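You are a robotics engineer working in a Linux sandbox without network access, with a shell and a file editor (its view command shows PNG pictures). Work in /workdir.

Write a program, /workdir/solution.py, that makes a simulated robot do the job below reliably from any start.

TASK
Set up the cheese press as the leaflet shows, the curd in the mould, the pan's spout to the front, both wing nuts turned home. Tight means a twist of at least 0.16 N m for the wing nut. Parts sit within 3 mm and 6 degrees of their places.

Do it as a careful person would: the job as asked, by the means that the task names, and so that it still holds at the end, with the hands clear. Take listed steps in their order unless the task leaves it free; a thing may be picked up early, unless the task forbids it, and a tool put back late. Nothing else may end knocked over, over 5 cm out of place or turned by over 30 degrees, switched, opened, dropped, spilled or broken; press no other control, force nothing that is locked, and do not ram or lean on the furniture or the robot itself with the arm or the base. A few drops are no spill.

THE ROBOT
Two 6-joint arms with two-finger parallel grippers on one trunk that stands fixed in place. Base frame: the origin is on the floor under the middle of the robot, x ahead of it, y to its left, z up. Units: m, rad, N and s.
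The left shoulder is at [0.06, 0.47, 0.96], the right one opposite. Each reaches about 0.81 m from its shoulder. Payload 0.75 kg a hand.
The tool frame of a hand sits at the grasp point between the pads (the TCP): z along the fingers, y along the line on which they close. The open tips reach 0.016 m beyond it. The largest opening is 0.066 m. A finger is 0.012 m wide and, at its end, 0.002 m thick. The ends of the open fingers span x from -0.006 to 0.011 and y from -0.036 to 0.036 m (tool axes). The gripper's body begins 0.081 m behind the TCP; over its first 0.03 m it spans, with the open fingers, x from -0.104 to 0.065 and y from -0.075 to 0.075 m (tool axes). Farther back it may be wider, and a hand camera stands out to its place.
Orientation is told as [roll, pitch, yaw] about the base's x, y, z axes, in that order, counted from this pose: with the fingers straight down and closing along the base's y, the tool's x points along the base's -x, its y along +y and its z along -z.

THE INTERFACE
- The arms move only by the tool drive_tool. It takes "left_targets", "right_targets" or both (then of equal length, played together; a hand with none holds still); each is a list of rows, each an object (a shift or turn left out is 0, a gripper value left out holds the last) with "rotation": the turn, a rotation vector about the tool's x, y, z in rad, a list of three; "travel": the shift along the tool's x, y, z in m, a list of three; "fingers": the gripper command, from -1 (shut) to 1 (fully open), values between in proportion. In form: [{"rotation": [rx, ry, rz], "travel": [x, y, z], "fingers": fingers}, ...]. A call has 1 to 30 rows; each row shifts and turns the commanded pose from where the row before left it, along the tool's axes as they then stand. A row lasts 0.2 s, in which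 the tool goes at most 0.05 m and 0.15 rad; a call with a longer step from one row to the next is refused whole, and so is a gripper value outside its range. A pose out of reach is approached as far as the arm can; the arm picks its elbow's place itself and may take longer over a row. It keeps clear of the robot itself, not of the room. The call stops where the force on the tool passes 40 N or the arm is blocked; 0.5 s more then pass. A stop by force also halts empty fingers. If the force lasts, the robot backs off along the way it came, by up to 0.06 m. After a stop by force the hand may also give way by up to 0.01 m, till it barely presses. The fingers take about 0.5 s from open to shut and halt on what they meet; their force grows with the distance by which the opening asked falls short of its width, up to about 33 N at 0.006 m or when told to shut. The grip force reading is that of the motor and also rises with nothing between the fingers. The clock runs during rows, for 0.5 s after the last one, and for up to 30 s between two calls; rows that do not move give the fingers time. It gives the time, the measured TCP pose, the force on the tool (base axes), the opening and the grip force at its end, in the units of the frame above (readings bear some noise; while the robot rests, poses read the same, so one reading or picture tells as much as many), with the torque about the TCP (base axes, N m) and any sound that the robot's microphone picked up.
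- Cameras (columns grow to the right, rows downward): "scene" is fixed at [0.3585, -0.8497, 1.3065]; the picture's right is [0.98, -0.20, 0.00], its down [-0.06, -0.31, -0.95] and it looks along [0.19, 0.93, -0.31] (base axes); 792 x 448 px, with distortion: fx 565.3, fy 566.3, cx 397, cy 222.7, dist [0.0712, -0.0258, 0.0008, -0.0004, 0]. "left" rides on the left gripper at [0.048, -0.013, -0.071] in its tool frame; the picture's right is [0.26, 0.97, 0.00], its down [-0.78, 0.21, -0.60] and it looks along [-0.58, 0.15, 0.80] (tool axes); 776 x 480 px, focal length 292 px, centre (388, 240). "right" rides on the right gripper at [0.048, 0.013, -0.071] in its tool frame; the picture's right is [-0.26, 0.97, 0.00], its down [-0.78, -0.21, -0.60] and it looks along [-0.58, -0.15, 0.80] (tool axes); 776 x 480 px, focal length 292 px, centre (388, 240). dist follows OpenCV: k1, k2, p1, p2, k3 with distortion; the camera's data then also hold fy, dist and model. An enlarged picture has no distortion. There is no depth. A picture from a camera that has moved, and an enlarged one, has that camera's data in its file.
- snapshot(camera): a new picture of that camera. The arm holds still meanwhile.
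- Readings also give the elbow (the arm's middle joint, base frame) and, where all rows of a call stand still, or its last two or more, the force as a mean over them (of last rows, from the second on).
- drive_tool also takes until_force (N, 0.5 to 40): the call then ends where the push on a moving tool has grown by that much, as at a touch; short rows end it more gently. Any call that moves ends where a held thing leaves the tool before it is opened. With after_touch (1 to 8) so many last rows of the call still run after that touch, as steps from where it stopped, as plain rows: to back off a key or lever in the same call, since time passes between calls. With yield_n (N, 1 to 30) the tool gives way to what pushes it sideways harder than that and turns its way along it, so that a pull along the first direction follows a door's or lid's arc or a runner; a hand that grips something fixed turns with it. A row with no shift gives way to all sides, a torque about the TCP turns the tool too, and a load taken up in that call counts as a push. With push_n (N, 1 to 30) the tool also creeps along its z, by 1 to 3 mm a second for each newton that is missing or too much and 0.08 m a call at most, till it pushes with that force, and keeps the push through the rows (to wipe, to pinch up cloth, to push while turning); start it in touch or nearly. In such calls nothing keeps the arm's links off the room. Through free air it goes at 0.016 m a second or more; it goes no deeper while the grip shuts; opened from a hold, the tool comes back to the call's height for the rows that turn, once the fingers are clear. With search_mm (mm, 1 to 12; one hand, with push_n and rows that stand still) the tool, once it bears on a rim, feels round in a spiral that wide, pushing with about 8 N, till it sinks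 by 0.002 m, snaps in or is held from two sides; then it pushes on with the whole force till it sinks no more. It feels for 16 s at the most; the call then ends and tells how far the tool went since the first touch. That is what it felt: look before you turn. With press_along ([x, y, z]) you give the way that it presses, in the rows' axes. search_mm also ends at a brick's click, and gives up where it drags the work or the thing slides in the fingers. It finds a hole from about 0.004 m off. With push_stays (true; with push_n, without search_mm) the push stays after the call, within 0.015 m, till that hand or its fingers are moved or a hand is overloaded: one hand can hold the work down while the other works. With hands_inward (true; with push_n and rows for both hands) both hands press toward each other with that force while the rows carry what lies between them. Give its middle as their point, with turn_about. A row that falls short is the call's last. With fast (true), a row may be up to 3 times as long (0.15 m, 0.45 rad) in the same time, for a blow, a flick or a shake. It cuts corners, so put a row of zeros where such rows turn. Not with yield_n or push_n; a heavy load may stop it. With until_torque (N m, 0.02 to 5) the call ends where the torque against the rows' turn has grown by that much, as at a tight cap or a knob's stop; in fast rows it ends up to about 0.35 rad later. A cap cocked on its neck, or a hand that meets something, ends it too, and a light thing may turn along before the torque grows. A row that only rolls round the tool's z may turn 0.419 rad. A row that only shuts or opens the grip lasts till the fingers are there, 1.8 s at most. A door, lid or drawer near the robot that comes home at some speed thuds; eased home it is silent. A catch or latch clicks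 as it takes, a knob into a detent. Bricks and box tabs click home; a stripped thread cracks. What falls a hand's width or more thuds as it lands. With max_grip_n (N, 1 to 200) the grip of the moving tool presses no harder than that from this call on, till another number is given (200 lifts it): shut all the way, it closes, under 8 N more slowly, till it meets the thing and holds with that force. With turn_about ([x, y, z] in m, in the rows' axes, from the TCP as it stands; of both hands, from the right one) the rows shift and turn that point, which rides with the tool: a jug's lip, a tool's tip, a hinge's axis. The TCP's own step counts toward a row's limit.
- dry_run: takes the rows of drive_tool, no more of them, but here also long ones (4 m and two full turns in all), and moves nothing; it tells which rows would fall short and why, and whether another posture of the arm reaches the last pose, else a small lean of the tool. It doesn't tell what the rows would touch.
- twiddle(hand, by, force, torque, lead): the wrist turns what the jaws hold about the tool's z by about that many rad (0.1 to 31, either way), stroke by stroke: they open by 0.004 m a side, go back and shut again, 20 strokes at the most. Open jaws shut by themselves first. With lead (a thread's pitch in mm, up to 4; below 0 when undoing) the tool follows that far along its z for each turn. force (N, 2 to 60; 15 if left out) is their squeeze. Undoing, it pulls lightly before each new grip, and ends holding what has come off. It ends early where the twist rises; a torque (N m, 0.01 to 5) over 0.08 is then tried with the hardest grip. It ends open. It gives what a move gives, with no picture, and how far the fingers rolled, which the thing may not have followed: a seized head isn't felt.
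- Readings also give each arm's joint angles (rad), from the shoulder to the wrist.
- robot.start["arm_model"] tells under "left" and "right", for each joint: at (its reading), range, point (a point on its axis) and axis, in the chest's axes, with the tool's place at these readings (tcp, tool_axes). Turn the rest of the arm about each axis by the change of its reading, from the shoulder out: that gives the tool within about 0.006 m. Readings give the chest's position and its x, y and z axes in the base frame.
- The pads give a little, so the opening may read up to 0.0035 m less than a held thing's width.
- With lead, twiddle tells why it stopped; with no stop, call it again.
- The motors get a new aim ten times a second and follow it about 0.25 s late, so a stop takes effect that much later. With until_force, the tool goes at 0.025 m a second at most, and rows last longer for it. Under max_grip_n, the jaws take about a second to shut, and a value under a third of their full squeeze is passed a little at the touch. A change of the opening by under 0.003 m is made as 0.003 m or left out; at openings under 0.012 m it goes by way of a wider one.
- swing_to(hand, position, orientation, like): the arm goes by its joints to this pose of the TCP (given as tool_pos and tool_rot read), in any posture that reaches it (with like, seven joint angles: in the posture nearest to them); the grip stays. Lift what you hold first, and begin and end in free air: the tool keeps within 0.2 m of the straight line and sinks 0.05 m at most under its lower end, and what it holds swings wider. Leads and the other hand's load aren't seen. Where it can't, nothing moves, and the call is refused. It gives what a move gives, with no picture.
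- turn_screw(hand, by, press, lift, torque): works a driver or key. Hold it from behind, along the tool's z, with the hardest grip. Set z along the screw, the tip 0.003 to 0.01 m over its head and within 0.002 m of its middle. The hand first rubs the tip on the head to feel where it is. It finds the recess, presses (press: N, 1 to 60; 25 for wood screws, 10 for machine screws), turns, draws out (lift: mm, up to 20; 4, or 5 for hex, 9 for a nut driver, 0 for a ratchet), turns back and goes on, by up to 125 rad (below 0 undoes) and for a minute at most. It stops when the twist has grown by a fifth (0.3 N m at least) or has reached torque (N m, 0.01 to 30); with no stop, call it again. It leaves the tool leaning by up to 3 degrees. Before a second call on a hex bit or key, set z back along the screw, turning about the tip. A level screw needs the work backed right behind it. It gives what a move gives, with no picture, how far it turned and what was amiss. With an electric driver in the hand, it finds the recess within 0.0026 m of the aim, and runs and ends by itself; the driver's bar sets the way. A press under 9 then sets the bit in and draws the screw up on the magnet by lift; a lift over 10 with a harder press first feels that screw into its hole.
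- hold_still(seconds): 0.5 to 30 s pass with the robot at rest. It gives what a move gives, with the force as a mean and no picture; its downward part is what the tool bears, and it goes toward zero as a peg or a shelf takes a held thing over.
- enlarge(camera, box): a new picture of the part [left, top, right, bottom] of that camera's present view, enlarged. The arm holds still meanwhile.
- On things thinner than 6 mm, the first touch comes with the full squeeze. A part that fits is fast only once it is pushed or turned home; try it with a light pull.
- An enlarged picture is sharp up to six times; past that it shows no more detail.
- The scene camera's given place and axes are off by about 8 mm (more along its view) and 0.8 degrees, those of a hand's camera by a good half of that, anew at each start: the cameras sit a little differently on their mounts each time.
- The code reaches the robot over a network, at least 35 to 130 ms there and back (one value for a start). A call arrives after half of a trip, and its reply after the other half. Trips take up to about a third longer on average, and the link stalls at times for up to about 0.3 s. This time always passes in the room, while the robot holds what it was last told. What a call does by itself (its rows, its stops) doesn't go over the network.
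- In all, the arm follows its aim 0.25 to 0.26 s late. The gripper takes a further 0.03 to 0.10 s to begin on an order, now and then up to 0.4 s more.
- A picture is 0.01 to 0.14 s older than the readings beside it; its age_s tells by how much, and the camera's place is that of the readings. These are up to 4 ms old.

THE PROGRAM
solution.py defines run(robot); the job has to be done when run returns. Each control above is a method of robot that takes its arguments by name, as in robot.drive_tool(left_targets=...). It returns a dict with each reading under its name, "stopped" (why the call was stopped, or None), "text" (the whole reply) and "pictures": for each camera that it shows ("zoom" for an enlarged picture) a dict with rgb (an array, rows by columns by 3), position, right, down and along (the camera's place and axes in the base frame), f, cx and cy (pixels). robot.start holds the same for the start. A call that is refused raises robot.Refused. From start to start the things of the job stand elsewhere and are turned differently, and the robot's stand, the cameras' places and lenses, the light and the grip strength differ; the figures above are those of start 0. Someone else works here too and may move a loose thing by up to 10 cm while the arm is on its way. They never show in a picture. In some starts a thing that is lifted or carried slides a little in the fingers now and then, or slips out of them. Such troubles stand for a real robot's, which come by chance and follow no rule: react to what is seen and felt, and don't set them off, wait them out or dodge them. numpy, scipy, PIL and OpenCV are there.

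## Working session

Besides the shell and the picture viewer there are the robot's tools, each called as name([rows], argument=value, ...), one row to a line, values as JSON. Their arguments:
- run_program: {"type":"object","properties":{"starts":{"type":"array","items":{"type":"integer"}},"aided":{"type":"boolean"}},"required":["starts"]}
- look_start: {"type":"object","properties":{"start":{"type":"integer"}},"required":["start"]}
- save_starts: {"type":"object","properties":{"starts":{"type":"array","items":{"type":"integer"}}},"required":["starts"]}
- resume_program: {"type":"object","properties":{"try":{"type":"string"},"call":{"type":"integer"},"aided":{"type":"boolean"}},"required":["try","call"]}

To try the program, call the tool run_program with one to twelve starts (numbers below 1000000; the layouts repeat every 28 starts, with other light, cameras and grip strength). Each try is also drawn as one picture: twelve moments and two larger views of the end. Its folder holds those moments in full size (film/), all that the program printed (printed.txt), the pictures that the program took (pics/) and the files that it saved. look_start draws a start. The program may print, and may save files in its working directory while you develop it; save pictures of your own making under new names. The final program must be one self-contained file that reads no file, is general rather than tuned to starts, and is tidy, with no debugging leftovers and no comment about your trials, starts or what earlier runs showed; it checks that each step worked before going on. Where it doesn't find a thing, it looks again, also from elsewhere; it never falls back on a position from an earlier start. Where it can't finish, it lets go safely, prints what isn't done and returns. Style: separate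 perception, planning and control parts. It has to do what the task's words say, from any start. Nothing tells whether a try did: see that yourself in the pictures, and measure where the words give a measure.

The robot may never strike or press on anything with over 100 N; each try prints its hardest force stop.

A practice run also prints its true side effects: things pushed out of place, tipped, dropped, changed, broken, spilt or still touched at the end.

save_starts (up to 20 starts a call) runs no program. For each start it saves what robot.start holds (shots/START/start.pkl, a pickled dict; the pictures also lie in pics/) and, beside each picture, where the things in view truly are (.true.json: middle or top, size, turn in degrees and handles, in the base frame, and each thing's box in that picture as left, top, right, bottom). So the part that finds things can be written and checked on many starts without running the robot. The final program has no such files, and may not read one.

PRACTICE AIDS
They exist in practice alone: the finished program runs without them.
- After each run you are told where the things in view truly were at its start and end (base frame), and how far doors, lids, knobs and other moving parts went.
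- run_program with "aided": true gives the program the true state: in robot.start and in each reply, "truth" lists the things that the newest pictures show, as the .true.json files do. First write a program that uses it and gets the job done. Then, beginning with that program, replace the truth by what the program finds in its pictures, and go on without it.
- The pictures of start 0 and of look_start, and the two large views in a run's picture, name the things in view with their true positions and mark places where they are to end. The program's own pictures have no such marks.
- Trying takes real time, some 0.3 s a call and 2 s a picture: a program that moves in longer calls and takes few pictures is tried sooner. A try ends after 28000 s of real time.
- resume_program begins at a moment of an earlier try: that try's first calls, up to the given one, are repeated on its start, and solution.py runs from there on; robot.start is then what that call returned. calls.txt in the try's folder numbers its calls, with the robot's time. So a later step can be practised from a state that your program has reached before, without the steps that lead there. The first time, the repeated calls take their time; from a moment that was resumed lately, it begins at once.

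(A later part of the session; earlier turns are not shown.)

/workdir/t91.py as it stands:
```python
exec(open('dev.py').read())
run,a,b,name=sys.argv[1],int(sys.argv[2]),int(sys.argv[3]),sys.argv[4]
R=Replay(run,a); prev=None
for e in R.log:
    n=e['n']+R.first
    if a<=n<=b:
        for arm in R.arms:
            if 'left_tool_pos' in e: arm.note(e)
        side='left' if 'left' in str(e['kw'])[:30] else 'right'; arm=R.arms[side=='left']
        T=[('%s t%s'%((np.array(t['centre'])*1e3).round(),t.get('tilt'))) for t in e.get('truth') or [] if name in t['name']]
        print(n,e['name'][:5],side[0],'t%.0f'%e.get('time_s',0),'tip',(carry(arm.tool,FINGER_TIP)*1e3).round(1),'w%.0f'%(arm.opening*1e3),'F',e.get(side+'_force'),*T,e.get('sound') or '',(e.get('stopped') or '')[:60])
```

run_program(starts=[29,31,32,34,36,38,50,53,54,55], aided=true)

```text
start 29: the program ran to its end; ended at 1085 s after 604 calls; force stops 0; side effects: none; picture: runs/037_start29/film.png
truly, at the start (base frame, m): press base middle [0.534, 0.095, 1.032], turned -178.0 degrees; drip pan middle [0.496, 0.479, 0.934], turned -92.0 degrees; draining grid middle [0.503, 0.282, 0.942], turned -137.0 degrees; cheese mould middle [0.369, 0.314, 0.962], turned -178.0 degrees; wrapped curd middle [0.36, 0.414, 0.952], turned -92.0 degrees; follower disc middle [0.372, 0.58, 0.935], turned -179.0 degrees; pusher block middle [0.293, -0.053, 0.933], turned -169.0 degrees; pressure bar middle [0.538, -0.283, 0.935], turned -89.0 degrees; press spring middle [0.495, -0.131, 0.945], turned -26.0 degrees; spring washer middle [0.453, -0.304, 0.935], turned -89.0 degrees; press spring middle [0.395, -0.18, 0.945], turned -113.0 degrees; spring washer middle [0.454, -0.369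, 0.935], turned -89.0 degrees; wing nut middle [0.367, -0.265, 0.937], turned -89.0 degrees; wing nut middle [0.346, -0.354, 0.934], turned 37.0 degrees; press parts board middle [0.453, -0.284, 0.928], turned -89.0 degrees; dairy board middle [0.444, 0.396, 0.92], turned -92.0 degrees
truly, at the end (base frame, m): press base middle [0.415, 0.033, 1.032], turned -133.0 degrees; drip pan middle [0.407, 0.042, 0.952], turned -136.0 degrees; draining grid middle [0.417, 0.032, 0.964], turned -135.0 degrees; cheese mould middle [0.417, 0.033, 0.989], turned 154.0 degrees; follower disc middle [0.416, 0.033, 1.021], turned 107.0 degrees; pusher block middle [0.416, 0.033, 1.049], turned 156.0 degrees; pressure bar middle [0.416, 0.033, 1.077], turned -133.0 degrees; press spring middle [0.48, 0.103, 1.107], turned -54.0 degrees; spring washer middle [0.453, -0.304, 0.935], turned -89.0 degrees; press spring middle [0.558, -0.057, 0.935], turned -65.0 degrees; spring washer middle [0.454, -0.369, 0.935], turned -89.0 degrees; wing nut middle [0.367, -0.265, 0.937], turned -89.0 degrees; wing nut middle [0.346, -0.354, 0.934], turned 37.0 degrees; dairy board middle [0.444, 0.396, 0.92], turned -92.0 degrees; press parts board middle [0.453, -0.284, 0.928], turned -89.0 degrees
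truly, parts that move: citrus press lever turns from 0 (shut) to 112 (open) degrees: -0 at the start, -0 to -0 on the way, -0 at the end; baking cabinet left drawer slides from 0 (shut) to 424 (open) mm: 0 at the start, 0 to 0 on the way, 0 at the end; baking cabinet right drawer slides from 0 (shut) to 424 (open) mm: 0 at the start, 0 to 0 on the way, 0 at the end; jar cabinet right drawer slides from 0 (shut) to 424 (open) mm: 0 at the start, 0 to 0 on the way, 0 at the end
Given up, because the spring does not go in. Not done: fit the spring, fit the washer, fit the washer, fit the nut, fit the nut, turn a wing nut home, turn a wing nut home.

start 31: the program ran to its end; ended at 1942 s after 1092 calls; force stops 0; side effects: none; picture: runs/037_start31/film.png
truly, at the start (base frame, m): press base middle [0.506, -0.035, 1.032], turned -91.0 degrees; drip pan middle [0.508, 0.4, 0.934], turned -90.0 degrees; draining grid middle [0.534, 0.178, 0.942], turned 104.0 degrees; cheese mould middle [0.385, 0.215, 0.962], turned -90.0 degrees; wrapped curd middle [0.375, 0.33, 0.952], turned -90.0 degrees; follower disc middle [0.393, 0.516, 0.929], turned 6.0 degrees; pusher block middle [0.352, -0.485, 0.957], turned -97.0 degrees; pressure bar middle [0.563, -0.424, 0.935], turned 92.0 degrees; press spring middle [0.577, -0.228, 0.945], turned 80.0 degrees; spring washer middle [0.465, -0.354, 0.935], turned -91.0 degrees; press spring middle [0.428, -0.474, 0.945], turned 46.0 degrees; spring washer middle [0.464, -0.419, 0.935], turned -91.0 degrees; wing nut middle [0.411, -0.218, 0.934], turned 146.0 degrees; wing nut middle [0.391, -0.375, 0.934], turned 53.0 degrees; dairy board middle [0.46, 0.315, 0.92], turned -90.0 degrees; press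 parts board middle [0.465, -0.334, 0.928], turned -91.0 degrees
truly, at the end (base frame, m): press base middle [0.371, -0.024, 1.032], turned -90.0 degrees; drip pan middle [0.357, -0.024, 0.952], turned -89.0 degrees; draining grid middle [0.371, -0.023, 0.964], turned -90.0 degrees; cheese mould middle [0.371, -0.022, 0.989], turned -100.0 degrees; wrapped curd middle [0.369, -0.024, 0.979], turned 166.0 degrees; follower disc middle [0.371, -0.022, 1.021], turned 36.0 degrees; pusher block middle [0.371, -0.023, 1.049], turned -37.0 degrees; pressure bar middle [0.371, -0.024, 1.077], turned 90.0 degrees; press spring middle [0.37, 0.071, 1.107], turned 49.0 degrees; spring washer middle [0.371, 0.071, 1.129], turned -18.0 degrees; press spring middle [0.371, -0.119, 1.107], turned 75.0 degrees; spring washer middle [0.371, -0.119, 1.129], turned -60.0 degrees; wing nut middle [0.37, 0.071, 1.145], turned 105.0 degrees; wing nut middle [0.371, -0.119, 1.145], turned 136.0 degrees; press parts board middle [0.465, -0.334, 0.928], turned -91.0 degrees; dairy board middle [0.46, 0.315, 0.92], turned -90.0 degrees
truly, parts that move: citrus press lever turns from 0 (shut) to 112 (open) degrees: -0 at the start, -0 to -0 on the way, -0 at the end; baking cabinet left drawer slides from 0 (shut) to 424 (open) mm: 0 at the start, 0 to 0 on the way, 0 at the end
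The press is set up and both wing nuts are tight.

start 32: the program ran to its end; ended at 1502 s after 887 calls; force stops 0; side effects: none; picture: runs/037_start32/film.png
truly, at the start (base frame, m): press base middle [0.583, -0.121, 1.032], turned 174.0 degrees; drip pan middle [0.511, 0.328, 0.934], turned -82.0 degrees; draining grid middle [0.586, 0.154, 0.942], turned -138.0 degrees; cheese mould middle [0.414, 0.145, 0.962], turned 85.0 degrees; wrapped curd middle [0.388, 0.241, 0.952], turned -82.0 degrees; follower disc middle [0.368, 0.389, 0.938], turned 175.0 degrees; pusher block middle [0.403, -0.357, 0.957], turned 104.0 degrees; pressure bar middle [0.571, -0.429, 0.935], turned 97.0 degrees; press spring middle [0.314, -0.271, 0.935], turned 163.0 degrees; spring washer middle [0.46, -0.465, 0.935], turned -90.0 degrees; press spring middle [0.327, -0.591, 0.945], turned 61.0 degrees; spring washer middle [0.46, -0.53, 0.935], turned -90.0 degrees; wing nut middle [0.373, -0.433, 0.934], turned 56.0 degrees; wing nut middle [0.391, -0.516, 0.934], turned -94.0 degrees; press parts board middle [0.46, -0.445, 0.928], turned -90.0 degrees; dairy board middle [0.475, 0.237, 0.92], turned -82.0 degrees
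truly, at the end (base frame, m): press base middle [0.432, -0.124, 1.032], turned 176.0 degrees; drip pan middle [0.432, -0.11, 0.952], turned 178.0 degrees; draining grid middle [0.431, -0.123, 0.964], turned 175.0 degrees; cheese mould middle [0.43, -0.123, 0.989], turned 48.0 degrees; follower disc middle [0.431, -0.123, 1.021], turned 20.0 degrees; pusher block middle [0.431, -0.124, 1.049], turned 115.0 degrees; pressure bar middle [0.431, -0.124, 1.077], turned 176.0 degrees; press spring middle [0.525, -0.132, 1.107], turned 101.0 degrees; spring washer middle [0.526, -0.132, 1.129], turned -64.0 degrees; press spring middle [0.336, -0.118, 1.107], turned -155.0 degrees; spring washer middle [0.337, -0.118, 1.129], turned -34.0 degrees; wing nut middle [0.526, -0.131, 1.145], turned 130.0 degrees; wing nut middle [0.337, -0.117, 1.145], turned 71.0 degrees; press parts board middle [0.46, -0.445, 0.928], turned -90.0 degrees
truly, parts that move: baking cabinet left drawer slides from 0 (shut) to 424 (open) mm: 0 at the start, 0 to 0 on the way, 0 at the end; jar cabinet right drawer slides from 0 (shut) to 424 (open) mm: 0 at the start, 0 to 0 on the way, 0 at the end; baking cabinet right drawer slides from 0 (shut) to 424 (open) mm: 0 at the start, 0 to 0 on the way, 0 at the end
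The press is set up and both wing nuts are tight.

start 34: the program ran to its end; ended at 1956 s after 1127 calls; force stops 0; side effects: none; picture: runs/037_start34/film.png
truly, at the start (base frame, m): press base middle [0.574, 0.165, 1.032], turned 179.0 degrees; drip pan middle [0.505, 0.604, 0.934], turned 170.0 degrees; draining grid middle [0.537, 0.345, 0.942], turned -76.0 degrees; cheese mould middle [0.37, 0.432, 0.962], turned -102.0 degrees; wrapped curd middle [0.383, 0.547, 0.952], turned -102.0 degrees; follower disc middle [0.388, 0.709, 0.936], turned -138.0 degrees; pusher block middle [0.418, 0.097, 0.933], turned 3.0 degrees; pressure bar middle [0.524, -0.118, 0.935], turned -89.0 degrees; press spring middle [0.517, -0.288, 0.945], turned -89.0 degrees; spring washer middle [0.473, -0.165, 0.935], turned -90.0 degrees; press spring middle [0.581, -0.184, 0.945], turned -71.0 degrees; spring washer middle [0.473, -0.23, 0.935], turned -90.0 degrees; wing nut middle [0.382, -0.009, 0.934], turned 1.0 degrees; wing nut middle [0.388, -0.22, 0.937], turned -90.0 degrees; press parts board middle [0.473, -0.145, 0.928], turned -90.0 degrees; dairy board middle [0.463, 0.515, 0.92], turned -102.0 degrees
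truly, at the end (base frame, m): press base middle [0.367, 0.163, 1.032], turned 88.0 degrees; drip pan middle [0.381, 0.161, 0.952], turned 86.0 degrees; draining grid middle [0.367, 0.162, 0.964], turned 86.0 degrees; cheese mould middle [0.367, 0.163, 0.989], turned 173.0 degrees; wrapped curd middle [0.367, 0.164, 0.979], turned -163.0 degrees; follower disc middle [0.366, 0.163, 1.021], turned 128.0 degrees; pusher block middle [0.367, 0.164, 1.049], turned -169.0 degrees; pressure bar middle [0.367, 0.164, 1.077], turned -92.0 degrees; press spring middle [0.372, 0.257, 1.107], turned -48.0 degrees; spring washer middle [0.364, 0.068, 1.129], turned -1.0 degrees; press spring middle [0.364, 0.068, 1.107], turned -101.0 degrees; spring washer middle [0.37, 0.258, 1.129], turned -133.0 degrees; wing nut middle [0.364, 0.068, 1.145], turned 133.0 degrees; wing nut middle [0.371, 0.257, 1.145], turned 58.0 degrees; dairy board middle [0.463, 0.515, 0.92], turned -102.0 degrees
truly, parts that move: citrus press lever turns from 0 (shut) to 112 (open) degrees: -0 at the start, -0 to -0 on the way, -0 at the end; baking cabinet left drawer slides from 0 (shut) to 424 (open) mm: 0 at the start, 0 to 0 on the way, 0 at the end
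The press is set up and both wing nuts are tight.

start 36: the program ran to its end; ended at 1326 s after 732 calls; force stops 0; side effects: none; picture: runs/037_start36/film.png
truly, at the start (base frame, m): press base middle [0.481, 0.123, 1.032], turned -88.0 degrees; drip pan middle [0.576, 0.537, 0.934], turned 152.0 degrees; draining grid middle [0.586, 0.342, 0.942], turned 101.0 degrees; cheese mould middle [0.386, 0.379, 0.962], turned -103.0 degrees; wrapped curd middle [0.402, 0.493, 0.952], turned -103.0 degrees; follower disc middle [0.432, 0.609, 0.939], turned 115.0 degrees; pusher block middle [0.417, -0.102, 0.957], turned 169.0 degrees; pressure bar middle [0.541, -0.158, 0.935], turned 84.0 degrees; press spring middle [0.398, -0.308, 0.945], turned 58.0 degrees; spring washer middle [0.449, -0.21, 0.935], turned -95.0 degrees; press spring middle [0.609, -0.184, 0.923], turned -98.0 degrees; spring washer middle [0.443, -0.274, 0.935], turned -95.0 degrees; wing nut middle [0.358, -0.158, 0.934], turned 175.0 degrees; wing nut middle [0.326, -0.297, 0.934], turned -153.0 degrees; press parts board middle [0.45, -0.19, 0.928], turned -95.0 degrees; dairy board middle [0.481, 0.459, 0.92], turned -103.0 degrees
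truly, at the end (base frame, m): press base middle [0.367, 0.148, 1.032], turned -86.0 degrees; drip pan middle [0.354, 0.148, 0.952], turned -87.0 degrees; pressure bar middle [0.366, 0.149, 1.077], turned -86.0 degrees; press spring middle [0.361, 0.244, 1.107], turned -34.0 degrees; spring washer middle [0.444, -0.274, 0.935], turned -95.0 degrees; wing nut middle [0.358, -0.157, 0.934], turned 175.0 degrees; wing nut middle [0.327, -0.296, 0.934], turned -153.0 degrees; dairy board middle [0.481, 0.459, 0.92], turned -103.0 degrees
truly, parts that move: citrus press lever turns from 0 (shut) to 112 (open) degrees: -0 at the start, -0 to -0 on the way, -0 at the end; baking cabinet left drawer slides from 0 (shut) to 424 (open) mm: 0 at the start, 0 to 0 on the way, 0 at the end; baking cabinet right drawer slides from 0 (shut) to 424 (open) mm: 0 at the start, 0 to 0 on the way, 0 at the end; jar cabinet right drawer slides from 0 (shut) to 424 (open) mm: 0 at the start, 0 to 0 on the way, 0 at the end; tortilla press lever turns from 0 (shut) to 112 (open) degrees: -0 at the start, -0 to -0 on the way, -0 at the end
Given up, because the washer is nowhere to be seen. Not done: fit the washer, fit the washer, fit the nut, fit the nut, turn a wing nut home, turn a wing nut home.

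start 38: the program ran to its end; ended at 1750 s after 937 calls; force stops 0; side effects: none; picture: runs/037_start38/film.png
truly, at the start (base frame, m): press base middle [0.478, 0.167, 1.032], turned -154.0 degrees; drip pan middle [0.507, 0.572, 0.934], turned -94.0 degrees; draining grid middle [0.575, 0.391, 0.942], turned -127.0 degrees; cheese mould middle [0.371, 0.397, 0.962], turned -94.0 degrees; wrapped curd middle [0.342, 0.517, 0.952], turned 19.0 degrees; follower disc middle [0.36, 0.676, 0.936], turned -14.0 degrees; pusher block middle [0.557, -0.288, 0.957], turned 167.0 degrees; pressure bar middle [0.585, -0.138, 0.935], turned 90.0 degrees; press spring middle [0.348, -0.02, 0.935], turned 150.0 degrees; spring washer middle [0.46, -0.215, 0.935], turned -90.0 degrees; press spring middle [0.436, -0.175, 0.945], turned 5.0 degrees; spring washer middle [0.46, -0.28, 0.935], turned -90.0 degrees; wing nut middle [0.36, -0.163, 0.934], turned 54.0 degrees; wing nut middle [0.353, -0.372, 0.925], turned -85.0 degrees; press parts board middle [0.46, -0.195, 0.928], turned -90.0 degrees; dairy board middle [0.453, 0.491, 0.92], turned -94.0 degrees
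truly, at the end (base frame, m): press base middle [0.425, 0.126, 1.032], turned -169.0 degrees; drip pan middle [0.422, 0.139, 0.952], turned -170.0 degrees; draining grid middle [0.424, 0.124, 0.964], turned -169.0 degrees; cheese mould middle [0.423, 0.124, 0.989], turned 176.0 degrees; pressure bar middle [0.424, 0.125, 1.077], turned 11.0 degrees; press spring middle [0.33, 0.108, 1.107], turned 137.0 degrees; spring washer middle [0.331, 0.108, 1.129], turned -124.0 degrees; wing nut middle [0.518, 0.143, 1.145], turned 131.0 degrees; wing nut middle [0.331, 0.108, 1.145], turned -169.0 degrees; dairy board middle [0.453, 0.491, 0.92], turned -94.0 degrees
truly, parts that move: citrus press lever turns from 0 (shut) to 112 (open) degrees: -0 at the start, -0 to -0 on the way, -0 at the end; baking cabinet left drawer slides from 0 (shut) to 424 (open) mm: 0 at the start, 0 to 0 on the way, 0 at the end; baking cabinet right drawer slides from 0 (shut) to 424 (open) mm: 0 at the start, 0 to 0 on the way, 0 at the end; jar cabinet right drawer slides from 0 (shut) to 424 (open) mm: 0 at the start, 0 to 0 on the way, 0 at the end
The press is set up and both wing nuts are tight.

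start 50: the program ran to its end; ended at 1667 s after 938 calls; force stops 0; side effects: none; picture: runs/037_start50/film.png
truly, at the start (base frame, m): press base middle [0.436, 0.134, 1.032], turned -63.0 degrees; drip pan middle [0.511, 0.559, 0.934], turned -97.0 degrees; draining grid middle [0.587, 0.398, 0.941], turned 136.0 degrees; cheese mould middle [0.366, 0.39, 0.962], turned -97.0 degrees; wrapped curd middle [0.346, 0.492, 0.952], turned 71.0 degrees; follower disc middle [0.366, 0.658, 0.938], turned -126.0 degrees; pusher block middle [0.446, -0.077, 0.957], turned -51.0 degrees; pressure bar middle [0.541, -0.215, 0.935], turned -90.0 degrees; press spring middle [0.582, -0.061, 0.945], turned -112.0 degrees; spring washer middle [0.456, -0.236, 0.935], turned -90.0 degrees; press spring middle [0.327, -0.089, 0.945], turned 22.0 degrees; spring washer middle [0.456, -0.301, 0.935], turned -90.0 degrees; wing nut middle [0.371, -0.196, 0.937], turned -90.0 degrees; wing nut middle [0.375, -0.286, 0.934], turned 121.0 degrees; press parts board middle [0.456, -0.216, 0.928], turned -90.0 degrees; dairy board middle [0.453, 0.48, 0.92], turned -97.0 degrees
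truly, at the end (base frame, m): press base middle [0.398, 0.134, 1.032], turned -77.0 degrees; drip pan middle [0.385, 0.13, 0.952], turned -74.0 degrees; draining grid middle [0.397, 0.134, 0.964], turned -77.0 degrees; cheese mould middle [0.398, 0.134, 0.989], turned -166.0 degrees; follower disc middle [0.399, 0.133, 1.021], turned 145.0 degrees; pusher block middle [0.398, 0.134, 1.049], turned -22.0 degrees; pressure bar middle [0.398, 0.134, 1.077], turned -77.0 degrees; press spring middle [0.419, 0.042, 1.107], turned -53.0 degrees; spring washer middle [0.377, 0.227, 1.129], turned -78.0 degrees; press spring middle [0.378, 0.227, 1.107], turned 35.0 degrees; spring washer middle [0.42, 0.042, 1.129], turned -134.0 degrees; wing nut middle [0.377, 0.227, 1.145], turned -137.0 degrees; wing nut middle [0.42, 0.042, 1.145], turned 164.0 degrees; dairy board middle [0.453, 0.48, 0.92], turned -97.0 degrees
truly, parts that move: citrus press lever turns from 0 (shut) to 112 (open) degrees: -0 at the start, -0 to -0 on the way, -0 at the end; baking cabinet left drawer slides from 0 (shut) to 424 (open) mm: 0 at the start, 0 to 0 on the way, 0 at the end
The press is set up and both wing nuts are tight.

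start 53: the program ran to its end; ended at 687 s after 310 calls; force stops 0; side effects: press dish on the floor; picture: runs/037_start53/film.png
truly, at the start (base frame, m): press base middle [0.447, 0.019, 1.032], turned 155.0 degrees; drip pan middle [0.509, 0.448, 0.934], turned -91.0 degrees; draining grid middle [0.59, 0.285, 0.942], turned 127.0 degrees; cheese mould middle [0.383, 0.265, 0.962], turned -91.0 degrees; wrapped curd middle [0.375, 0.38, 0.952], turned -91.0 degrees; follower disc middle [0.346, 0.497, 0.939], turned -70.0 degrees; pusher block middle [0.326, -0.153, 0.933], turned 2.0 degrees; pressure bar middle [0.539, -0.336, 0.935], turned -88.0 degrees; press spring middle [0.489, -0.413, 0.945], turned -51.0 degrees; spring washer middle [0.45, -0.405, 0.935], turned -89.0 degrees; press spring middle [0.39, -0.335, 0.945], turned 59.0 degrees; spring washer middle [0.451, -0.47, 0.935], turned -89.0 degrees; wing nut middle [0.378, -0.415, 0.934], turned 20.0 degrees; wing nut middle [0.372, -0.518, 0.934], turned 104.0 degrees; dairy board middle [0.46, 0.363, 0.92], turned -91.0 degrees; press parts board middle [0.45, -0.385, 0.928], turned -89.0 degrees
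truly, at the end (base frame, m): press base middle [0.381, -0.049, 1.032], turned 96.0 degrees; draining grid middle [0.59, 0.285, 0.942], turned 127.0 degrees; cheese mould middle [0.383, 0.265, 0.962], turned -91.0 degrees; wrapped curd middle [0.375, 0.38, 0.952], turned -91.0 degrees; follower disc middle [0.346, 0.497, 0.939], turned -70.0 degrees; pusher block middle [0.365, -0.256, 0.957], turned 103.0 degrees; pressure bar middle [0.539, -0.336, 0.935], turned -88.0 degrees; press spring middle [0.489, -0.413, 0.945], turned -51.0 degrees; spring washer middle [0.45, -0.405, 0.935], turned -89.0 degrees; press spring middle [0.39, -0.335, 0.945], turned 59.0 degrees; spring washer middle [0.451, -0.47, 0.935], turned -89.0 degrees; wing nut middle [0.378, -0.415, 0.934], turned 20.0 degrees; wing nut middle [0.372, -0.518, 0.934], turned 104.0 degrees; press parts board middle [0.45, -0.385, 0.928], turned -89.0 degrees; dairy board middle [0.46, 0.363, 0.92], turned -91.0 degrees
truly, parts that move: baking cabinet left drawer slides from 0 (shut) to 424 (open) mm: 0 at the start, 0 to 0 on the way, -0 at the end; baking cabinet right drawer slides from 0 (shut) to 424 (open) mm: 0 at the start, 0 to 0 on the way, 0 at the end; jar cabinet right drawer slides from 0 (shut) to 424 (open) mm: 0 at the start, 0 to 0 on the way, 0 at the end
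Given up, because the pan is nowhere to be seen. Not done: fit the pan, fit the grid, fit the mould, fit the curd, fit the follower, fit the pusher, fit the bar, fit the spring, fit the spring, fit the washer, fit the washer, fit the nut, fit the nut, turn a wing nut home, turn a wing nut home.

start 54: the program ran to its end; ended at 1670 s after 917 calls; force stops 0; side effects: none; picture: runs/037_start54/film.png
truly, at the start (base frame, m): press base middle [0.436, -0.01, 1.032], turned 101.0 degrees; drip pan middle [0.543, 0.387, 0.934], turned -89.0 degrees; draining grid middle [0.638, 0.164, 0.942], turned 161.0 degrees; cheese mould middle [0.425, 0.199, 0.962], turned -89.0 degrees; wrapped curd middle [0.397, 0.299, 0.952], turned 62.0 degrees; follower disc middle [0.378, 0.398, 0.939], turned -8.0 degrees; pusher block middle [0.523, -0.541, 0.933], turned 179.0 degrees; pressure bar middle [0.582, -0.266, 0.935], turned -94.0 degrees; press spring middle [0.46, -0.151, 0.923], turned 176.0 degrees; spring washer middle [0.511, -0.355, 0.935], turned -92.0 degrees; press spring middle [0.547, -0.438, 0.945], turned 148.0 degrees; spring washer middle [0.509, -0.42, 0.935], turned -92.0 degrees; wing nut middle [0.428, -0.312, 0.937], turned -92.0 degrees; wing nut middle [0.403, -0.42, 0.934], turned 136.0 degrees; dairy board middle [0.497, 0.301, 0.92], turned -89.0 degrees; press parts board middle [0.512, -0.335, 0.928], turned -92.0 degrees
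truly, at the end (base frame, m): press base middle [0.419, -0.016, 1.032], turned 90.0 degrees; drip pan middle [0.433, -0.015, 0.952], turned 90.0 degrees; draining grid middle [0.42, -0.016, 0.964], turned 91.0 degrees; cheese mould middle [0.42, -0.015, 0.989], turned -44.0 degrees; wrapped curd middle [0.42, -0.014, 0.979], turned 49.0 degrees; pusher block middle [0.42, -0.016, 1.049], turned -153.0 degrees; pressure bar middle [0.42, -0.015, 1.077], turned -90.0 degrees; press spring middle [0.42, -0.109, 1.107], turned -157.0 degrees; spring washer middle [0.42, -0.11, 1.129], turned -32.0 degrees; press spring middle [0.419, 0.081, 1.107], turned 105.0 degrees; spring washer middle [0.419, 0.08, 1.129], turned -135.0 degrees; wing nut middle [0.42, -0.111, 1.145], turned -59.0 degrees; wing nut middle [0.418, 0.079, 1.145], turned 135.0 degrees; press parts board middle [0.514, -0.336, 0.928], turned -92.0 degrees; dairy board middle [0.497, 0.301, 0.92], turned -89.0 degrees
truly, parts that move: jar cabinet right drawer slides from 0 (shut) to 424 (open) mm: 0 at the start, 0 to 0 on the way, 0 at the end; baking cabinet right drawer slides from 0 (shut) to 424 (open) mm: 0 at the start, 0 to 0 on the way, 0 at the end; baking cabinet left drawer slides from 0 (shut) to 424 (open) mm: 0 at the start, 0 to 0 on the way, 0 at the end
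The press is set up and both wing nuts are tight.

start 55: the program ran to its end; ended at 1835 s after 987 calls; force stops 0; side effects: none; picture: runs/037_start55/film.png
truly, at the start (base frame, m): press base middle [0.508, 0.055, 1.032], turned -176.0 degrees; drip pan middle [0.506, 0.447, 0.934], turned -96.0 degrees; draining grid middle [0.563, 0.265, 0.942], turned 73.0 degrees; cheese mould middle [0.365, 0.274, 0.962], turned -96.0 degrees; wrapped curd middle [0.366, 0.39, 0.952], turned -96.0 degrees; follower disc middle [0.379, 0.554, 0.935], turned -24.0 degrees; pusher block middle [0.331, -0.131, 0.957], turned -56.0 degrees; pressure bar middle [0.539, -0.275, 0.935], turned -89.0 degrees; press spring middle [0.589, -0.328, 0.945], turned -126.0 degrees; spring washer middle [0.455, -0.297, 0.935], turned -89.0 degrees; press spring middle [0.493, -0.412, 0.945], turned -103.0 degrees; spring washer middle [0.456, -0.362, 0.935], turned -89.0 degrees; wing nut middle [0.369, -0.259, 0.937], turned -89.0 degrees; wing nut middle [0.386, -0.453, 0.924], turned 19.0 degrees; dairy board middle [0.45, 0.367, 0.92], turned -96.0 degrees; press parts board middle [0.454, -0.277, 0.928], turned -89.0 degrees
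truly, at the end (base frame, m): press base middle [0.371, 0.025, 1.032], turned 96.0 degrees; drip pan middle [0.385, 0.027, 0.952], turned 94.0 degrees; draining grid middle [0.371, 0.025, 0.964], turned 96.0 degrees; cheese mould middle [0.37, 0.024, 0.989], turned -119.0 degrees; pressure bar middle [0.371, 0.025, 1.077], turned -84.0 degrees; press spring middle [0.381, -0.07, 1.107], turned -114.0 degrees; spring washer middle [0.382, -0.07, 1.129], turned -91.0 degrees; press spring middle [0.359, 0.119, 1.107], turned -154.0 degrees; spring washer middle [0.36, 0.119, 1.129], turned 48.0 degrees; wing nut middle [0.382, -0.069, 1.145], turned -39.0 degrees; wing nut middle [0.361, 0.12, 1.145], turned 142.0 degrees; dairy board middle [0.45, 0.367, 0.92], turned -96.0 degrees; press parts board middle [0.447, -0.286, 0.928], turned -86.0 degrees
truly, parts that move: jar cabinet right drawer slides from 0 (shut) to 424 (open) mm: 0 at the start, 0 to 0 on the way, 0 at the end; baking cabinet left drawer slides from 0 (shut) to 424 (open) mm: 0 at the start, 0 to 0 on the way, 0 at the end; baking cabinet right drawer slides from 0 (shut) to 424 (open) mm: 0 at the start, 0 to 0 on the way, 0 at the end
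The press is set up and both wing nuts are tight.
```

```bash
cd /workdir; for s in 29 31 32 34 36 38 50 53 54 55; do echo "== $s"; grep '!!' runs/037_start$s/log.txt | cut -c1-150 | awk '{k=$1; if (k!=p) print; p=k}'; done
```

```text
== 29
#476 t821 r1768    !! run Trouble the spring does not go in
#517 t907 r1962    !! run Trouble the spring does not go in
#561 t994 r2160    !! run Trouble the spring does not go in
#603 t1080 r2342    !! run Trouble the spring does not go in
== 31
#321 t564 r1289    !! run Trouble the grid does not go in
== 32
== 34
#217 t355 r840    !! take Lost the grid was lost from sight
#286 t458 r1030    !! take Stopped the left arm was stopped: stopped in row 5 (left hand): the held thing left the tool; the commanded pose is now the
== 36
#309 t491 r1092    !! put_down Stopped the right arm was stopped: stopped in row 5 (right hand): the held thing left the tool; the commanded pose is n
#336 t534 r1184    !! put_down Lost the bar was lost from sight
#490 t818 r1698    !! run Stopped the left arm was stopped: stopped in row 4 (left hand): the held thing left the tool; the commanded pose is now the 
#551 t938 r1884   !! find_again Trouble the washer is nowhere to be seen
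#614 t1072 r2098   !! find_again Trouble the washer is nowhere to be seen
#672 t1197 r2289   !! find_again Trouble the washer is nowhere to be seen
#731 t1322 r2458   !! find_again Trouble the washer is nowhere to be seen
== 38
#311 t502 r1056    !! put_down Stopped the right arm was stopped: out of reach
#738 t1314 r2689     !! plan_strokes NoWay no arm can turn the nut
== 50
#445 t726 r1517    !! take Stopped the right arm was stopped: stopped in row 4 (right hand): the held thing left the tool; the commanded pose is now t
== 53
#43 t101 r362     !! take Lost the pusher was lost from sight
#134 t276 r667    !! run Stopped the left arm was stopped: stopped in row 5 (left hand): the held thing left the tool; the commanded pose is now the m
#181 t362 r832   !! find_again Trouble the pan is nowhere to be seen
#224 t467 r1011   !! find_again Trouble the pan is nowhere to be seen
#267 t580 r1195   !! find_again Trouble the pan is nowhere to be seen
#310 t687 r1383   !! find_again Trouble the pan is nowhere to be seen
== 54
== 55
#263 t481 r1099    !! take Lost the pusher was lost from sight
#401 t710 r1537    !! take Lost the washer was lost from sight
#422 t740 r1588    !! take Lost the washer was lost from sight
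#463 t800 r1702    !! take Stopped the right arm was stopped: stopped in row 1 (right hand): the held thing left the tool; the commanded pose is now t
#471 t813 r1721    !! take Lost the washer was lost from sight
```

```bash
cd /workdir && grep -v -E ' fit[0-9]+ | settle |checkpoint' runs/037_start53/log.txt | cut -c1-230 | tail -50
```

```text
#39 t88 r341    plan_transfer -> [<left lean 50 az -88 at [ 327. -185.  933.] c0.7> <left lean -39 az 58 at [458. 337. 925.] c0.0 FINAL>] 4s
#39 t88 r341    take  pusher[ 326. -153.  933.] t89 <left lean 50 az -88 at [ 327. -185.  933.] c0.7>
#43 t101 r362     !! take Lost the pusher was lost from sight
#43 t101 r362    !! set_aside Lost the pusher was lost from sight
#43 t101 r362   !! place_base Lost the pusher was lost from sight
#43 t101 r362  find_again  pusher[ 326. -153.  933.] t89
#55 t131 r415  place_base 
#55 t131 r418   plan_workplace -> [388. -41. 915.] y95 3s
#55 t131 r418   set_aside  pusher[ 416. -201.  933.] t89 [[ [448.  19. 915.] y155] [ [436.   7. 915.] y143] [ [424.  -5. 915.] y131] [ [412. -17. 915.] y119] [ [400. -29. 915.] y107] [ [388. -41. 915.] y95]]
#55 t131 r419    plan_transfer -> [<right lean 51 az -15 at [ 446. -210.  933.] c0.2> <right lean -40 az -23 at [ 369. -271.  925.] c0.1 FINAL>] 1s
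#55 t131 r419    take  pusher[ 416. -201.  933.] t89 <right lean 51 az -15 at [ 446. -210.  933.] c0.2>
#62 t144 r437     shut -> 34.2 F [-1.3, -0.9, 2.5]
#64 t146 r444    plan_transfer -> [<right lean -39 az -269 at [ 365. -255.  925.] c0.0 FINAL>] 1s
#64 t146 r444    put_down  <right lean -39 az -269 at [ 365. -255.  925.] c0.0 FINAL>
#71 t157 r466   plan_pull -> <right rod -95 [-50. -87.]> 1s
#71 t157 r466   drag  <right rod -95 [-50. -87.]>
#76 t168 r479    shut -> 7.4 F [-12.6, -7.8, 0.3]
#81 t176 r495   plan_pull -> <right rod -95 [-61. -51.]> 0s
#81 t176 r495   drag  <right rod -95 [-61. -51.]>
#86 t186 r511    shut -> 7.4 F [-3.9, -4.3, 1.5]
#91 t194 r525   plan_pull -> <left rod 95 [23. 39.]> 1s
#91 t194 r525   drag  <left rod 95 [23. 39.]>
#99 t210 r547    shut -> 7.4 F [4.7, -14.3, -0.5]
#104 t217 r561   plan_pull -> <right rod -95 [-20.  -3.]> 0s
#104 t217 r561   drag  <right rod -95 [-20.  -3.]>
#110 t233 r582    shut -> 7.4 F [4.5, 9.3, -0.6]
#115 t239 r594  fit  step0:pan
#115 t239 r595   plan_transfer -> [<left lean 19 az 89 at [525. 448. 925.] c0.5> <left lean 20 az -84 at [381. -48. 942.] c1.9 FINAL>] 0s
#115 t239 r595   take  pan[511. 448. 934.] t0 <left lean 19 az 89 at [525. 448. 925.] c0.5>
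#124 t255 r620    shut -> 1.6 F [5.2, -0.5, 0.0]
#126 t256 r626   plan_transfer -> [<left lean 19 az -83 at [381. -48. 942.] c0.5 FINAL>] 0s
#126 t256 r626   run left pan off [112.2 494.4  12.1]
#131 t270 r656   plan_transfer -> [<left lean 21 az -84 at [381. -48. 942.] c0.4 FINAL>] 0s
#131 t270 r656   run left pan off [-140.2   82.3   11.2]
#134 t276 r667    !! run Stopped the left arm was stopped: stopped in row 5 (left hand): the held thing left the tool; the commanded pose is now the measured one
#134 t276 r667   !! fit Stopped the left arm was stopped: stopped in row 5 (left hand): the held thing left the tool; the commanded pose is now the measured one
#135 t277 r669  find_again  pan[ 321.  -24. 1103.] t32
#146 t302 r705   look_round 
#181 t362 r832   !! find_again Trouble the pan is nowhere to be seen
#181 t362 r832  find_again  pan[ 321.  -24. 1103.] t32
#189 t408 r889   look_round 
#224 t467 r1011   !! find_again Trouble the pan is nowhere to be seen
#224 t467 r1011  find_again  pan[ 321.  -24. 1103.] t32
#231 t515 r1068   look_round 
#267 t580 r1195   !! find_again Trouble the pan is nowhere to be seen
#267 t580 r1195  find_again  pan[ 321.  -24. 1103.] t32
#274 t627 r1253   look_round 
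#310 t687 r1383   !! find_again Trouble the pan is nowhere to be seen
#310 t687 r1383  withdraw 
#310 t687 r1383  end 370 MB
```

```bash
cd /workdir && sed -n '/^#124 /,/^#135 /p' runs/037_start53/log.txt | cut -c1-200; python3 t91.py 037_start53 122 137 "drip pan"; ls runs/037_start53/fit0[2-4]*; sed -n 1,215p src/g_plan.py
```

```text
#124 t255 r620    shut -> 1.6 F [5.2, -0.5, 0.0]
#126 t256 r626    fit298 load pan v1 sup 0.51 d [-0.4  -0.09  1.11] [ 0.7 -0.2  0.5]
#126 t256 r626   plan_transfer -> [<left lean 19 az -83 at [381. -48. 942.] c0.5 FINAL>] 0s
#126 t256 r626   run left pan off [112.2 494.4  12.1]
#129 t265 r645    fit299 load pan v1 sup 0.15 d [-0.19 -0.39  1.34] [ 0.4 -0.2  0.6]
#129 t265 r645    fit300 load pan v1 sup 0.43 d [ 4.61 -1.23 12.59] [ 4.8 -0.7 -3.2]
#131 t270 r656    fit301 load pan v1 sup 0.52 d [ 1.23  0.45 -0.32] [-0.3  1.5  0.3]
#131 t270 r656    fit302 s press v2 sup 0.73 d [-0.39  1.15  0.03] [-0.  -0.  -0.1]
#131 t270 r656   plan_transfer -> [<left lean 21 az -84 at [381. -48. 942.] c0.4 FINAL>] 0s
#131 t270 r656   run left pan off [-140.2   82.3   11.2]
#133 t272 r660    fit303 load pan v1 sup 0.16 d [ 2.08 -1.12 -0.3 ] [-1.5  2.   0.2]
#133 t272 r660    fit304 load pan v1 sup 0.33 d [ 2.61 -3.67 15.9 ] [ 8.9  0.3 -1.3]
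#134 t276 r667    !! run Stopped the left arm was stopped: stopped in row 5 (left hand): the held thing left the tool; the commanded pose is now the measured one
#134 t276 r667   !! fit Stopped the left arm was stopped: stopped in row 5 (left hand): the held thing left the tool; the commanded pose is now the measured one
#135 t277 r669  find_again  pan[ 321.  -24. 1103.] t32
122 drive l t253 tip [584.3 449.1 932.7] w18 F [17.8, -3.6, 0.9] [509. 448. 934.] t0  
123 drive l t254 tip [583.7 448.9 933.6] w18 F [10.6, -1.4, -2.2] [509. 448. 934.] t0  
124 drive l t255 tip [583.6 448.8 934. ] w2 F [5.2, -0.5, 0.0] [510. 448. 934.] t0  
125 drive l t256 tip [584.3 448.1 965.1] w2 F [-0.2, 0.7, -5.6] [511. 447. 964.] t1  
126 enlar l t0 tip [584.3 448.1 965.1] w2 F None [511. 447. 964.] t1  
127 swing l t259 tip [584.8 447.7 966.3] w2 F [1.4, -0.5, -0.9] [511. 447. 965.] t1  
128 drive l t265 tip [296.7 -58.1 977.5] w2 F [8.6, -17.1, 1.7] [366. -47. 964.] t6  
129 enlar l t0 tip [296.7 -58.1 977.5] w2 F None [366. -47. 964.] t6  
130 drive l t270 tip [184.6  24.  977.4] w2 F [2.5, -7.2, -1.4] [253.  34. 964.] t6  
131 enlar l t0 tip [184.6  24.  977.4] w2 F None [253.  34. 964.] t6  
132 drive l t272 tip [182.2  23.7 985.1] w2 F [3.3, -10.6, 0.6] [250.  29. 963.] t11  
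133 enlar l t0 tip [182.2  23.7 985.1] w2 F None [250.  29. 964.] t11  
134 drive l t276 tip [ 252.1  -28.2 1130.6] w0 F [0.5, -1.1, 0.5] [ 207. -439.   20.] t171  stopped in row 5 (left hand): the held thing left the tool; 
135 drive l t277 tip [ 251.8  -28.3 1130.6] w18 F [1.5, -3.7, 2.1] [ 223. -436.    9.] t180  
136 swing l t278 tip [ 251.8  -28.3 1130.7] w18 F [-0.2, -1.7, 0.4] [ 223. -436.    9.] t180  
137 drive l t282 tip [ 200.1  -38.1 1054.6] w18 F [0.7, 10.0, -1.5] [ 223. -436.    9.] t180  
runs/037_start53/fit020.jpg
runs/037_start53/fit021.jpg
runs/037_start53/fit022.jpg
runs/037_start53/fit023.jpg
runs/037_start53/fit024.jpg
runs/037_start53/fit025.jpg
runs/037_start53/fit026.jpg
runs/037_start53/fit027.jpg
runs/037_start53/fit028.jpg
runs/037_start53/fit029.jpg
runs/037_start53/fit030.jpg
runs/037_start53/fit031.jpg
runs/037_start53/fit032.jpg
runs/037_start53/fit033.jpg
runs/037_start53/fit034.jpg
runs/037_start53/fit035.jpg
runs/037_start53/fit036.jpg
runs/037_start53/fit037.jpg
runs/037_start53/fit038.jpg
runs/037_start53/fit039.jpg
runs/037_start53/fit040.jpg
runs/037_start53/fit041.jpg
runs/037_start53/fit042.jpg
runs/037_start53/fit043.jpg
runs/037_start53/fit044.jpg
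runs/037_start53/fit045.jpg
runs/037_start53/fit046.jpg
runs/037_start53/fit047.jpg
runs/037_start53/fit048.jpg
runs/037_start53/fit049.jpg


# ======================================================================================
# PLANNING
# ======================================================================================

CHANCE = np.random.default_rng(0)


class NoWay(Trouble):
    """No plan was found."""


# ---- Room for the hand, and postures that suit the arm ----------------------------------

@dataclass
class Probe:
    """A hand, with points all over it and its load, and the least margin that they have to keep."""
    shape: Shape
    points: np.ndarray
    least: float

    def margins(self, points):
        """The finger tips may come nearest to other things."""
        return np.maximum(np.minimum(0.1 * (FINGER_TIP[2] - points[..., 2]), 8 * MM), self.least)


@functools.lru_cache(64)
def hand_probe(opening):
    shape = hand_shape(opening)
    tips = np.concatenate([blade.skin(4 * MM) for blade in shape.solids[:2]])
    return Probe(shape, np.concatenate([tips[tips[:, 2] > 0], *[blade.skin(10 * MM) for blade in shape.solids[:2]],
                                        *[solid.skin(22 * MM) for solid in shape.solids[2:]]]), 0.2 * MM)


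def travel_probe(opening, load=None):
    """The hand with what it holds, all with one margin."""
    hand = hand_probe(round(opening, 3))
    points = hand.points[::2]
    if load:
        shape = load.thing.kind.shape
        points = np.r_[points, carry(load.pose, shape.skin(max(6 * MM, shape.radius / 8)))]
    return Probe(hand.shape, points, 15 * MM)


def tightness(margin, distance):
    """One where a margin is just kept, more where it is not."""
    return (margin + 3 * MM) / np.maximum(distance + 3 * MM, 1e-5)


class Room:
    """Everything that an arm has to keep clear of."""
    FAR, LIMB_RADIUS, LIMB_MARGIN = 0.06, 0.035, 0.012
    LIMB = np.outer(np.linspace(0, FOREARM, 11), Z)
    ROD_POINTS = np.stack(combinations([-ROD_X, ROD_X], [0], np.arange(ROD_TOP - 3 * MM, 0.04, -0.012)), 1)
    PEDESTAL = Lathe([(0, -100), (110, -100), (110, 60), (0, 60)])

    def __init__(self, world, arms, without=(), more=()):
        self.world = world
        self.solids = [Placed(solid, pose) for shape, pose in [*world.bodies(without), *more] for solid in shape.solids]
        self.solids += [Placed(self.PEDESTAL, shift(arm.shoulder)) for arm in arms]
        self.rods = carry(world.base.pose, self.ROD_POINTS)
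        self.bounds = np.array([(solid.corners.min(0) - self.FAR, solid.corners.max(0) + self.FAR) for solid in self.solids])

    def distance(self, points, floor=True):
        flat = points.reshape(-1, 3)
        x, y, z = flat.T.copy()
        nearest = np.minimum(self.world.room_behind(flat), 0.2)
        if floor:
            nearest = np.minimum(nearest, z - self.world.height)
        involved = ((self.bounds[:, 0] < flat.max(0)) & (self.bounds[:, 1] > flat.min(0))).all(1)
        for index in np.flatnonzero(involved):
            low, high = self.bounds[index]
            near = np.flatnonzero((z < high[2]) & (x > low[0]) & (x < high[0]) & (y > low[1]) & (y < high[1]))
            nearest[near] = np.minimum(nearest[near], self.solids[index].distance(flat[near]))
        return nearest.reshape(points.shape[:-1])

    def crowding(self, arm, postures, probe):
        """For each posture the worst tightness. The thin rods are also held against the whole hand."""
        _, fore, _, tool = link_poses(arm.shoulder, postures)
        distance = self.distance(np.concatenate([carry(fore, self.LIMB), carry(tool, probe.points)], -2))
        limb, hand = np.split(distance, [len(self.LIMB)], -1)
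        rods = carry(invert(tool), self.rods)
        near, gaps = (abs(rods - [0, 0, -0.09]) < 0.14).all(-1), np.ones(rods.shape[:-1])
        gaps[near] = probe.shape.distance(rods[near]) - 4 * MM
        return np.max([tightness(self.LIMB_MARGIN, limb - self.LIMB_RADIUS).max(-1),
                       tightness(probe.margins(probe.points), hand).max(-1), tightness(probe.margins(rods), gaps).max(-1)], 0)


def ramp(value, start, end):
    """Zero at the start, one at the end and infinite beyond."""
    share = (value - start) / (end - start)
    return np.where(share <= 1, np.maximum(share, 0) ** 2, np.inf)


def strain(q):
    """The cost of a posture: the arm is steered best away from its limits and from stretched joints."""
    slack = np.minimum(q - JOINT_RANGE[0], JOINT_RANGE[1] - q).min(-1)
    return (2 * ramp(q[..., 2], 1.1, 0.52) + ramp(q[..., 2], 2.3, 2.7) + ramp(q[..., 4], 0.6, 0.25)
            + ramp(slack, 0.25, 0.06) + 0.5 * ramp(abs(q[..., 3]), 0.8, 2.1) + 0.02 * q[..., 5] ** 2)


def strain_along(postures):
    """The strain of a move through postures, which must not lie on both sides of a joint's gap."""
    return np.where(abs(np.diff(postures, axis=-2)).max((-1, -2)) < 1.2, strain(postures).max(-1), np.inf)


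def cheapest_route(starts, ends, costs, true_cost):
    """A cheap route from the first node to the last, and its cost.

    The costs of the links are estimates; a link's true cost is asked for only when it is on the most promising route.
    The longer the search takes, the more readily it makes do with the best route that it knows.
    """
    usable = np.isfinite(costs)
    last = max(starts.max(), ends.max())
    graph = csr_matrix((costs[usable] + 1e-6, (starts[usable], ends[usable])), shape=(last + 1, last + 1))
    true_cost, best, least = functools.cache(true_cost), None, np.inf
    for rounds in range(1500):
        totals, before = dijkstra(graph, indices=0, return_predecessors=True)
        if least <= totals[last] * (1 + rounds / 400):
            break
        route = [last]
        while route[0]:
            route.insert(0, before[route[0]])
        for link in itertools.pairwise(route):
            graph[link] = true_cost(*link) + 1e-6
        cost = sum(true_cost(*link) for link in itertools.pairwise(route))
        best, least = (route, cost) if cost < least else (best, least)
    return best, least


# ---- Paths ------------------------------------------------------------------------------

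PARKED = np.array([-0.2, -0.8, 1.85, 0, 1.8, 0])


def waypoints(arm, start, goal):
    """Postures that may lie on a way between two others: round each of them, mixtures of both, and drawn in."""
    near = []
    up, back, home = combinations([0, 0.025, 0.06, 0.12, 0.2, 0.28], [0, 0.04, 0.1], [0, 0.06, 0.15])
    for end in (start, goal):
        tool = tool_pose(arm.shoulder, end)
        inward = unit((arm.shoulder - place_of(tool)) * [1, 1, 0])
        near.append(arm.posture(shift(np.outer(up, Z) + np.outer(home, inward) - np.outer(back, tool[:3, 2])) @ tool)[1:])
        near.append(end + CHANCE.normal([0, -0.3, 0, 0, 0, 0], [0.2, 0.2, 0.25, 0.3, 0.4, 0.5], (40, 6)))
    mixed = start + CHANCE.choice([0, 0.5, 1], (150, 6)) * (goal - start)
    mixed[:, 1:3] += CHANCE.uniform([-0.9, -0.4], [0, 0.5], (150, 2))
    mixed[100:, 3:5] = CHANCE.uniform([-1, 0.5], [1, 1.9], (50, 2))
    drawn_in = [np.r_[end[0], PARKED[1:3], wrist[3:]] for end in (start, goal) for wrist in (end, PARKED)]
    postures = np.concatenate([*near, mixed, drawn_in, [PARKED * arm.mirror]])
    return postures[np.isfinite(strain(postures))]


def plan_path(room, arm, goal):
    """Postures through which the arm gets to a goal. Near its ends the path may be as tight as they are.

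    Where that can be done, a load is kept low and over the counter, and the lightly held curd upright.
    """
    world, probe = room.world, travel_probe(arm.opening, arm.load)
    nodes = np.concatenate([[arm.q], waypoints(arm, arm.q, goal), [goal]])
    crowding = room.crowding(arm, nodes, probe)
    tips, ends_room = place_of(tool_pose(arm.shoulder, nodes[[0, -1]])), 0.9 / crowding[[0, -1]] - 0.02
    reach = np.array([0.6, 0.6, 0.45, 0.2, 0.2, 0.08])
    lengths = cdist(nodes * reach, nodes * reach)

    def unease(postures, crowding):
        tools = tool_pose(arm.shoulder, postures)
        places = place_of(tools)
        away = cdist(places, tips)
        wanted, needed = (ends_room + 10 * away).min(1).clip(0.1, 1), (ends_room + 2 * away).min(1).clip(0.1, 0.6)
        costs = 3 * (crowding.clip(0.35, 1.5) - 0.35) + 100 * np.maximum(wanted - 1 / crowding, 0)
        costs[1 / crowding < needed] = np.inf
        if arm.load:
            margin = (places[:, :2] - [world.front, world.side]).min(1)
            costs += 6 * (1 - margin / 0.06).clip(0, 2) + 3 * (places[:, 2] - world.height)
            costs += (arm.load.thing.kind is CURD) * 40 * np.sin(slant(tools @ arm.load.pose)) ** 2
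        return costs

    def true_cost(a, b):
        postures = np.linspace(nodes[a], nodes[b], 3 + int(lengths[a, b] / 0.012))[1:-1]
        for sample in (postures[::6], postures):
            costs = unease(sample, room.crowding(arm, sample, probe))
            if np.isinf(costs).any():
                break
        return 0.04 + lengths[a, b] * (1 + costs.mean())

    costs = unease(nodes, crowding)
    costs[[0, -1]] = costs[[0, -1]].clip(0, 2)
    starts, ends = combinations(np.arange(len(nodes) - 1), np.arange(1, len(nodes)))
    estimates = 0.04 + (lengths[starts, ends] + 1e-6) * (1.25 + 0.4 * (costs[starts] + costs[ends]))
    route, _ = cheapest_route(starts, ends, estimates, true_cost)
    if route is None:
        raise NoWay(f"no free way for the {arm.side} arm")
    return nodes[route[1:]]


def plan_view(room, arms, points, directions, distance):
    """The arm and posture from which an empty hand best sees some points, from about a distance and one of some directions."""
    azimuth, lean, stretch = combinations(circle(24), np.arange(-75, 76, 15) * DEG, [1, 1.3, 1.7])
    hands, sight, options = leaning(azimuth, lean), unit(np.array([-0.3, 0, 1])), []
    for arm in arms:
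        eyes = points.mean(0) - carry(hands, sight) * (distance * stretch)[:, None]
        postures = arm.posture(shift(eyes - carry(hands, place_of(arm.mount))) @ hands)
        askew = 1 + (carry(hands, sight) @ unit(np.atleast_2d(directions)).T).min(1)
        costs = strain(postures) + 6 * askew + stretch + 0.1 * norm(postures - arm.q, axis=1)
        options += [(cost, arm, q) for cost, q in zip(costs, postures) if np.isfinite(cost)]
    best, least = None, np.inf
    for cost, arm, q in sorted(options, key=lambda option: option[0]):
        if cost > least:
            break
        eye = place_of(tool_pose(arm.shoulder, q) @ arm.mount)
        cost += 6 * (np.min([solid.entry(eye, points - eye) for solid in room.solids], 0) < 0.97).mean()
        if cost < least and room.crowding(arm, q, travel_probe(FULL_OPENING)) < 0.5:
            best, least = (arm, q), cost
    if best is None:
```

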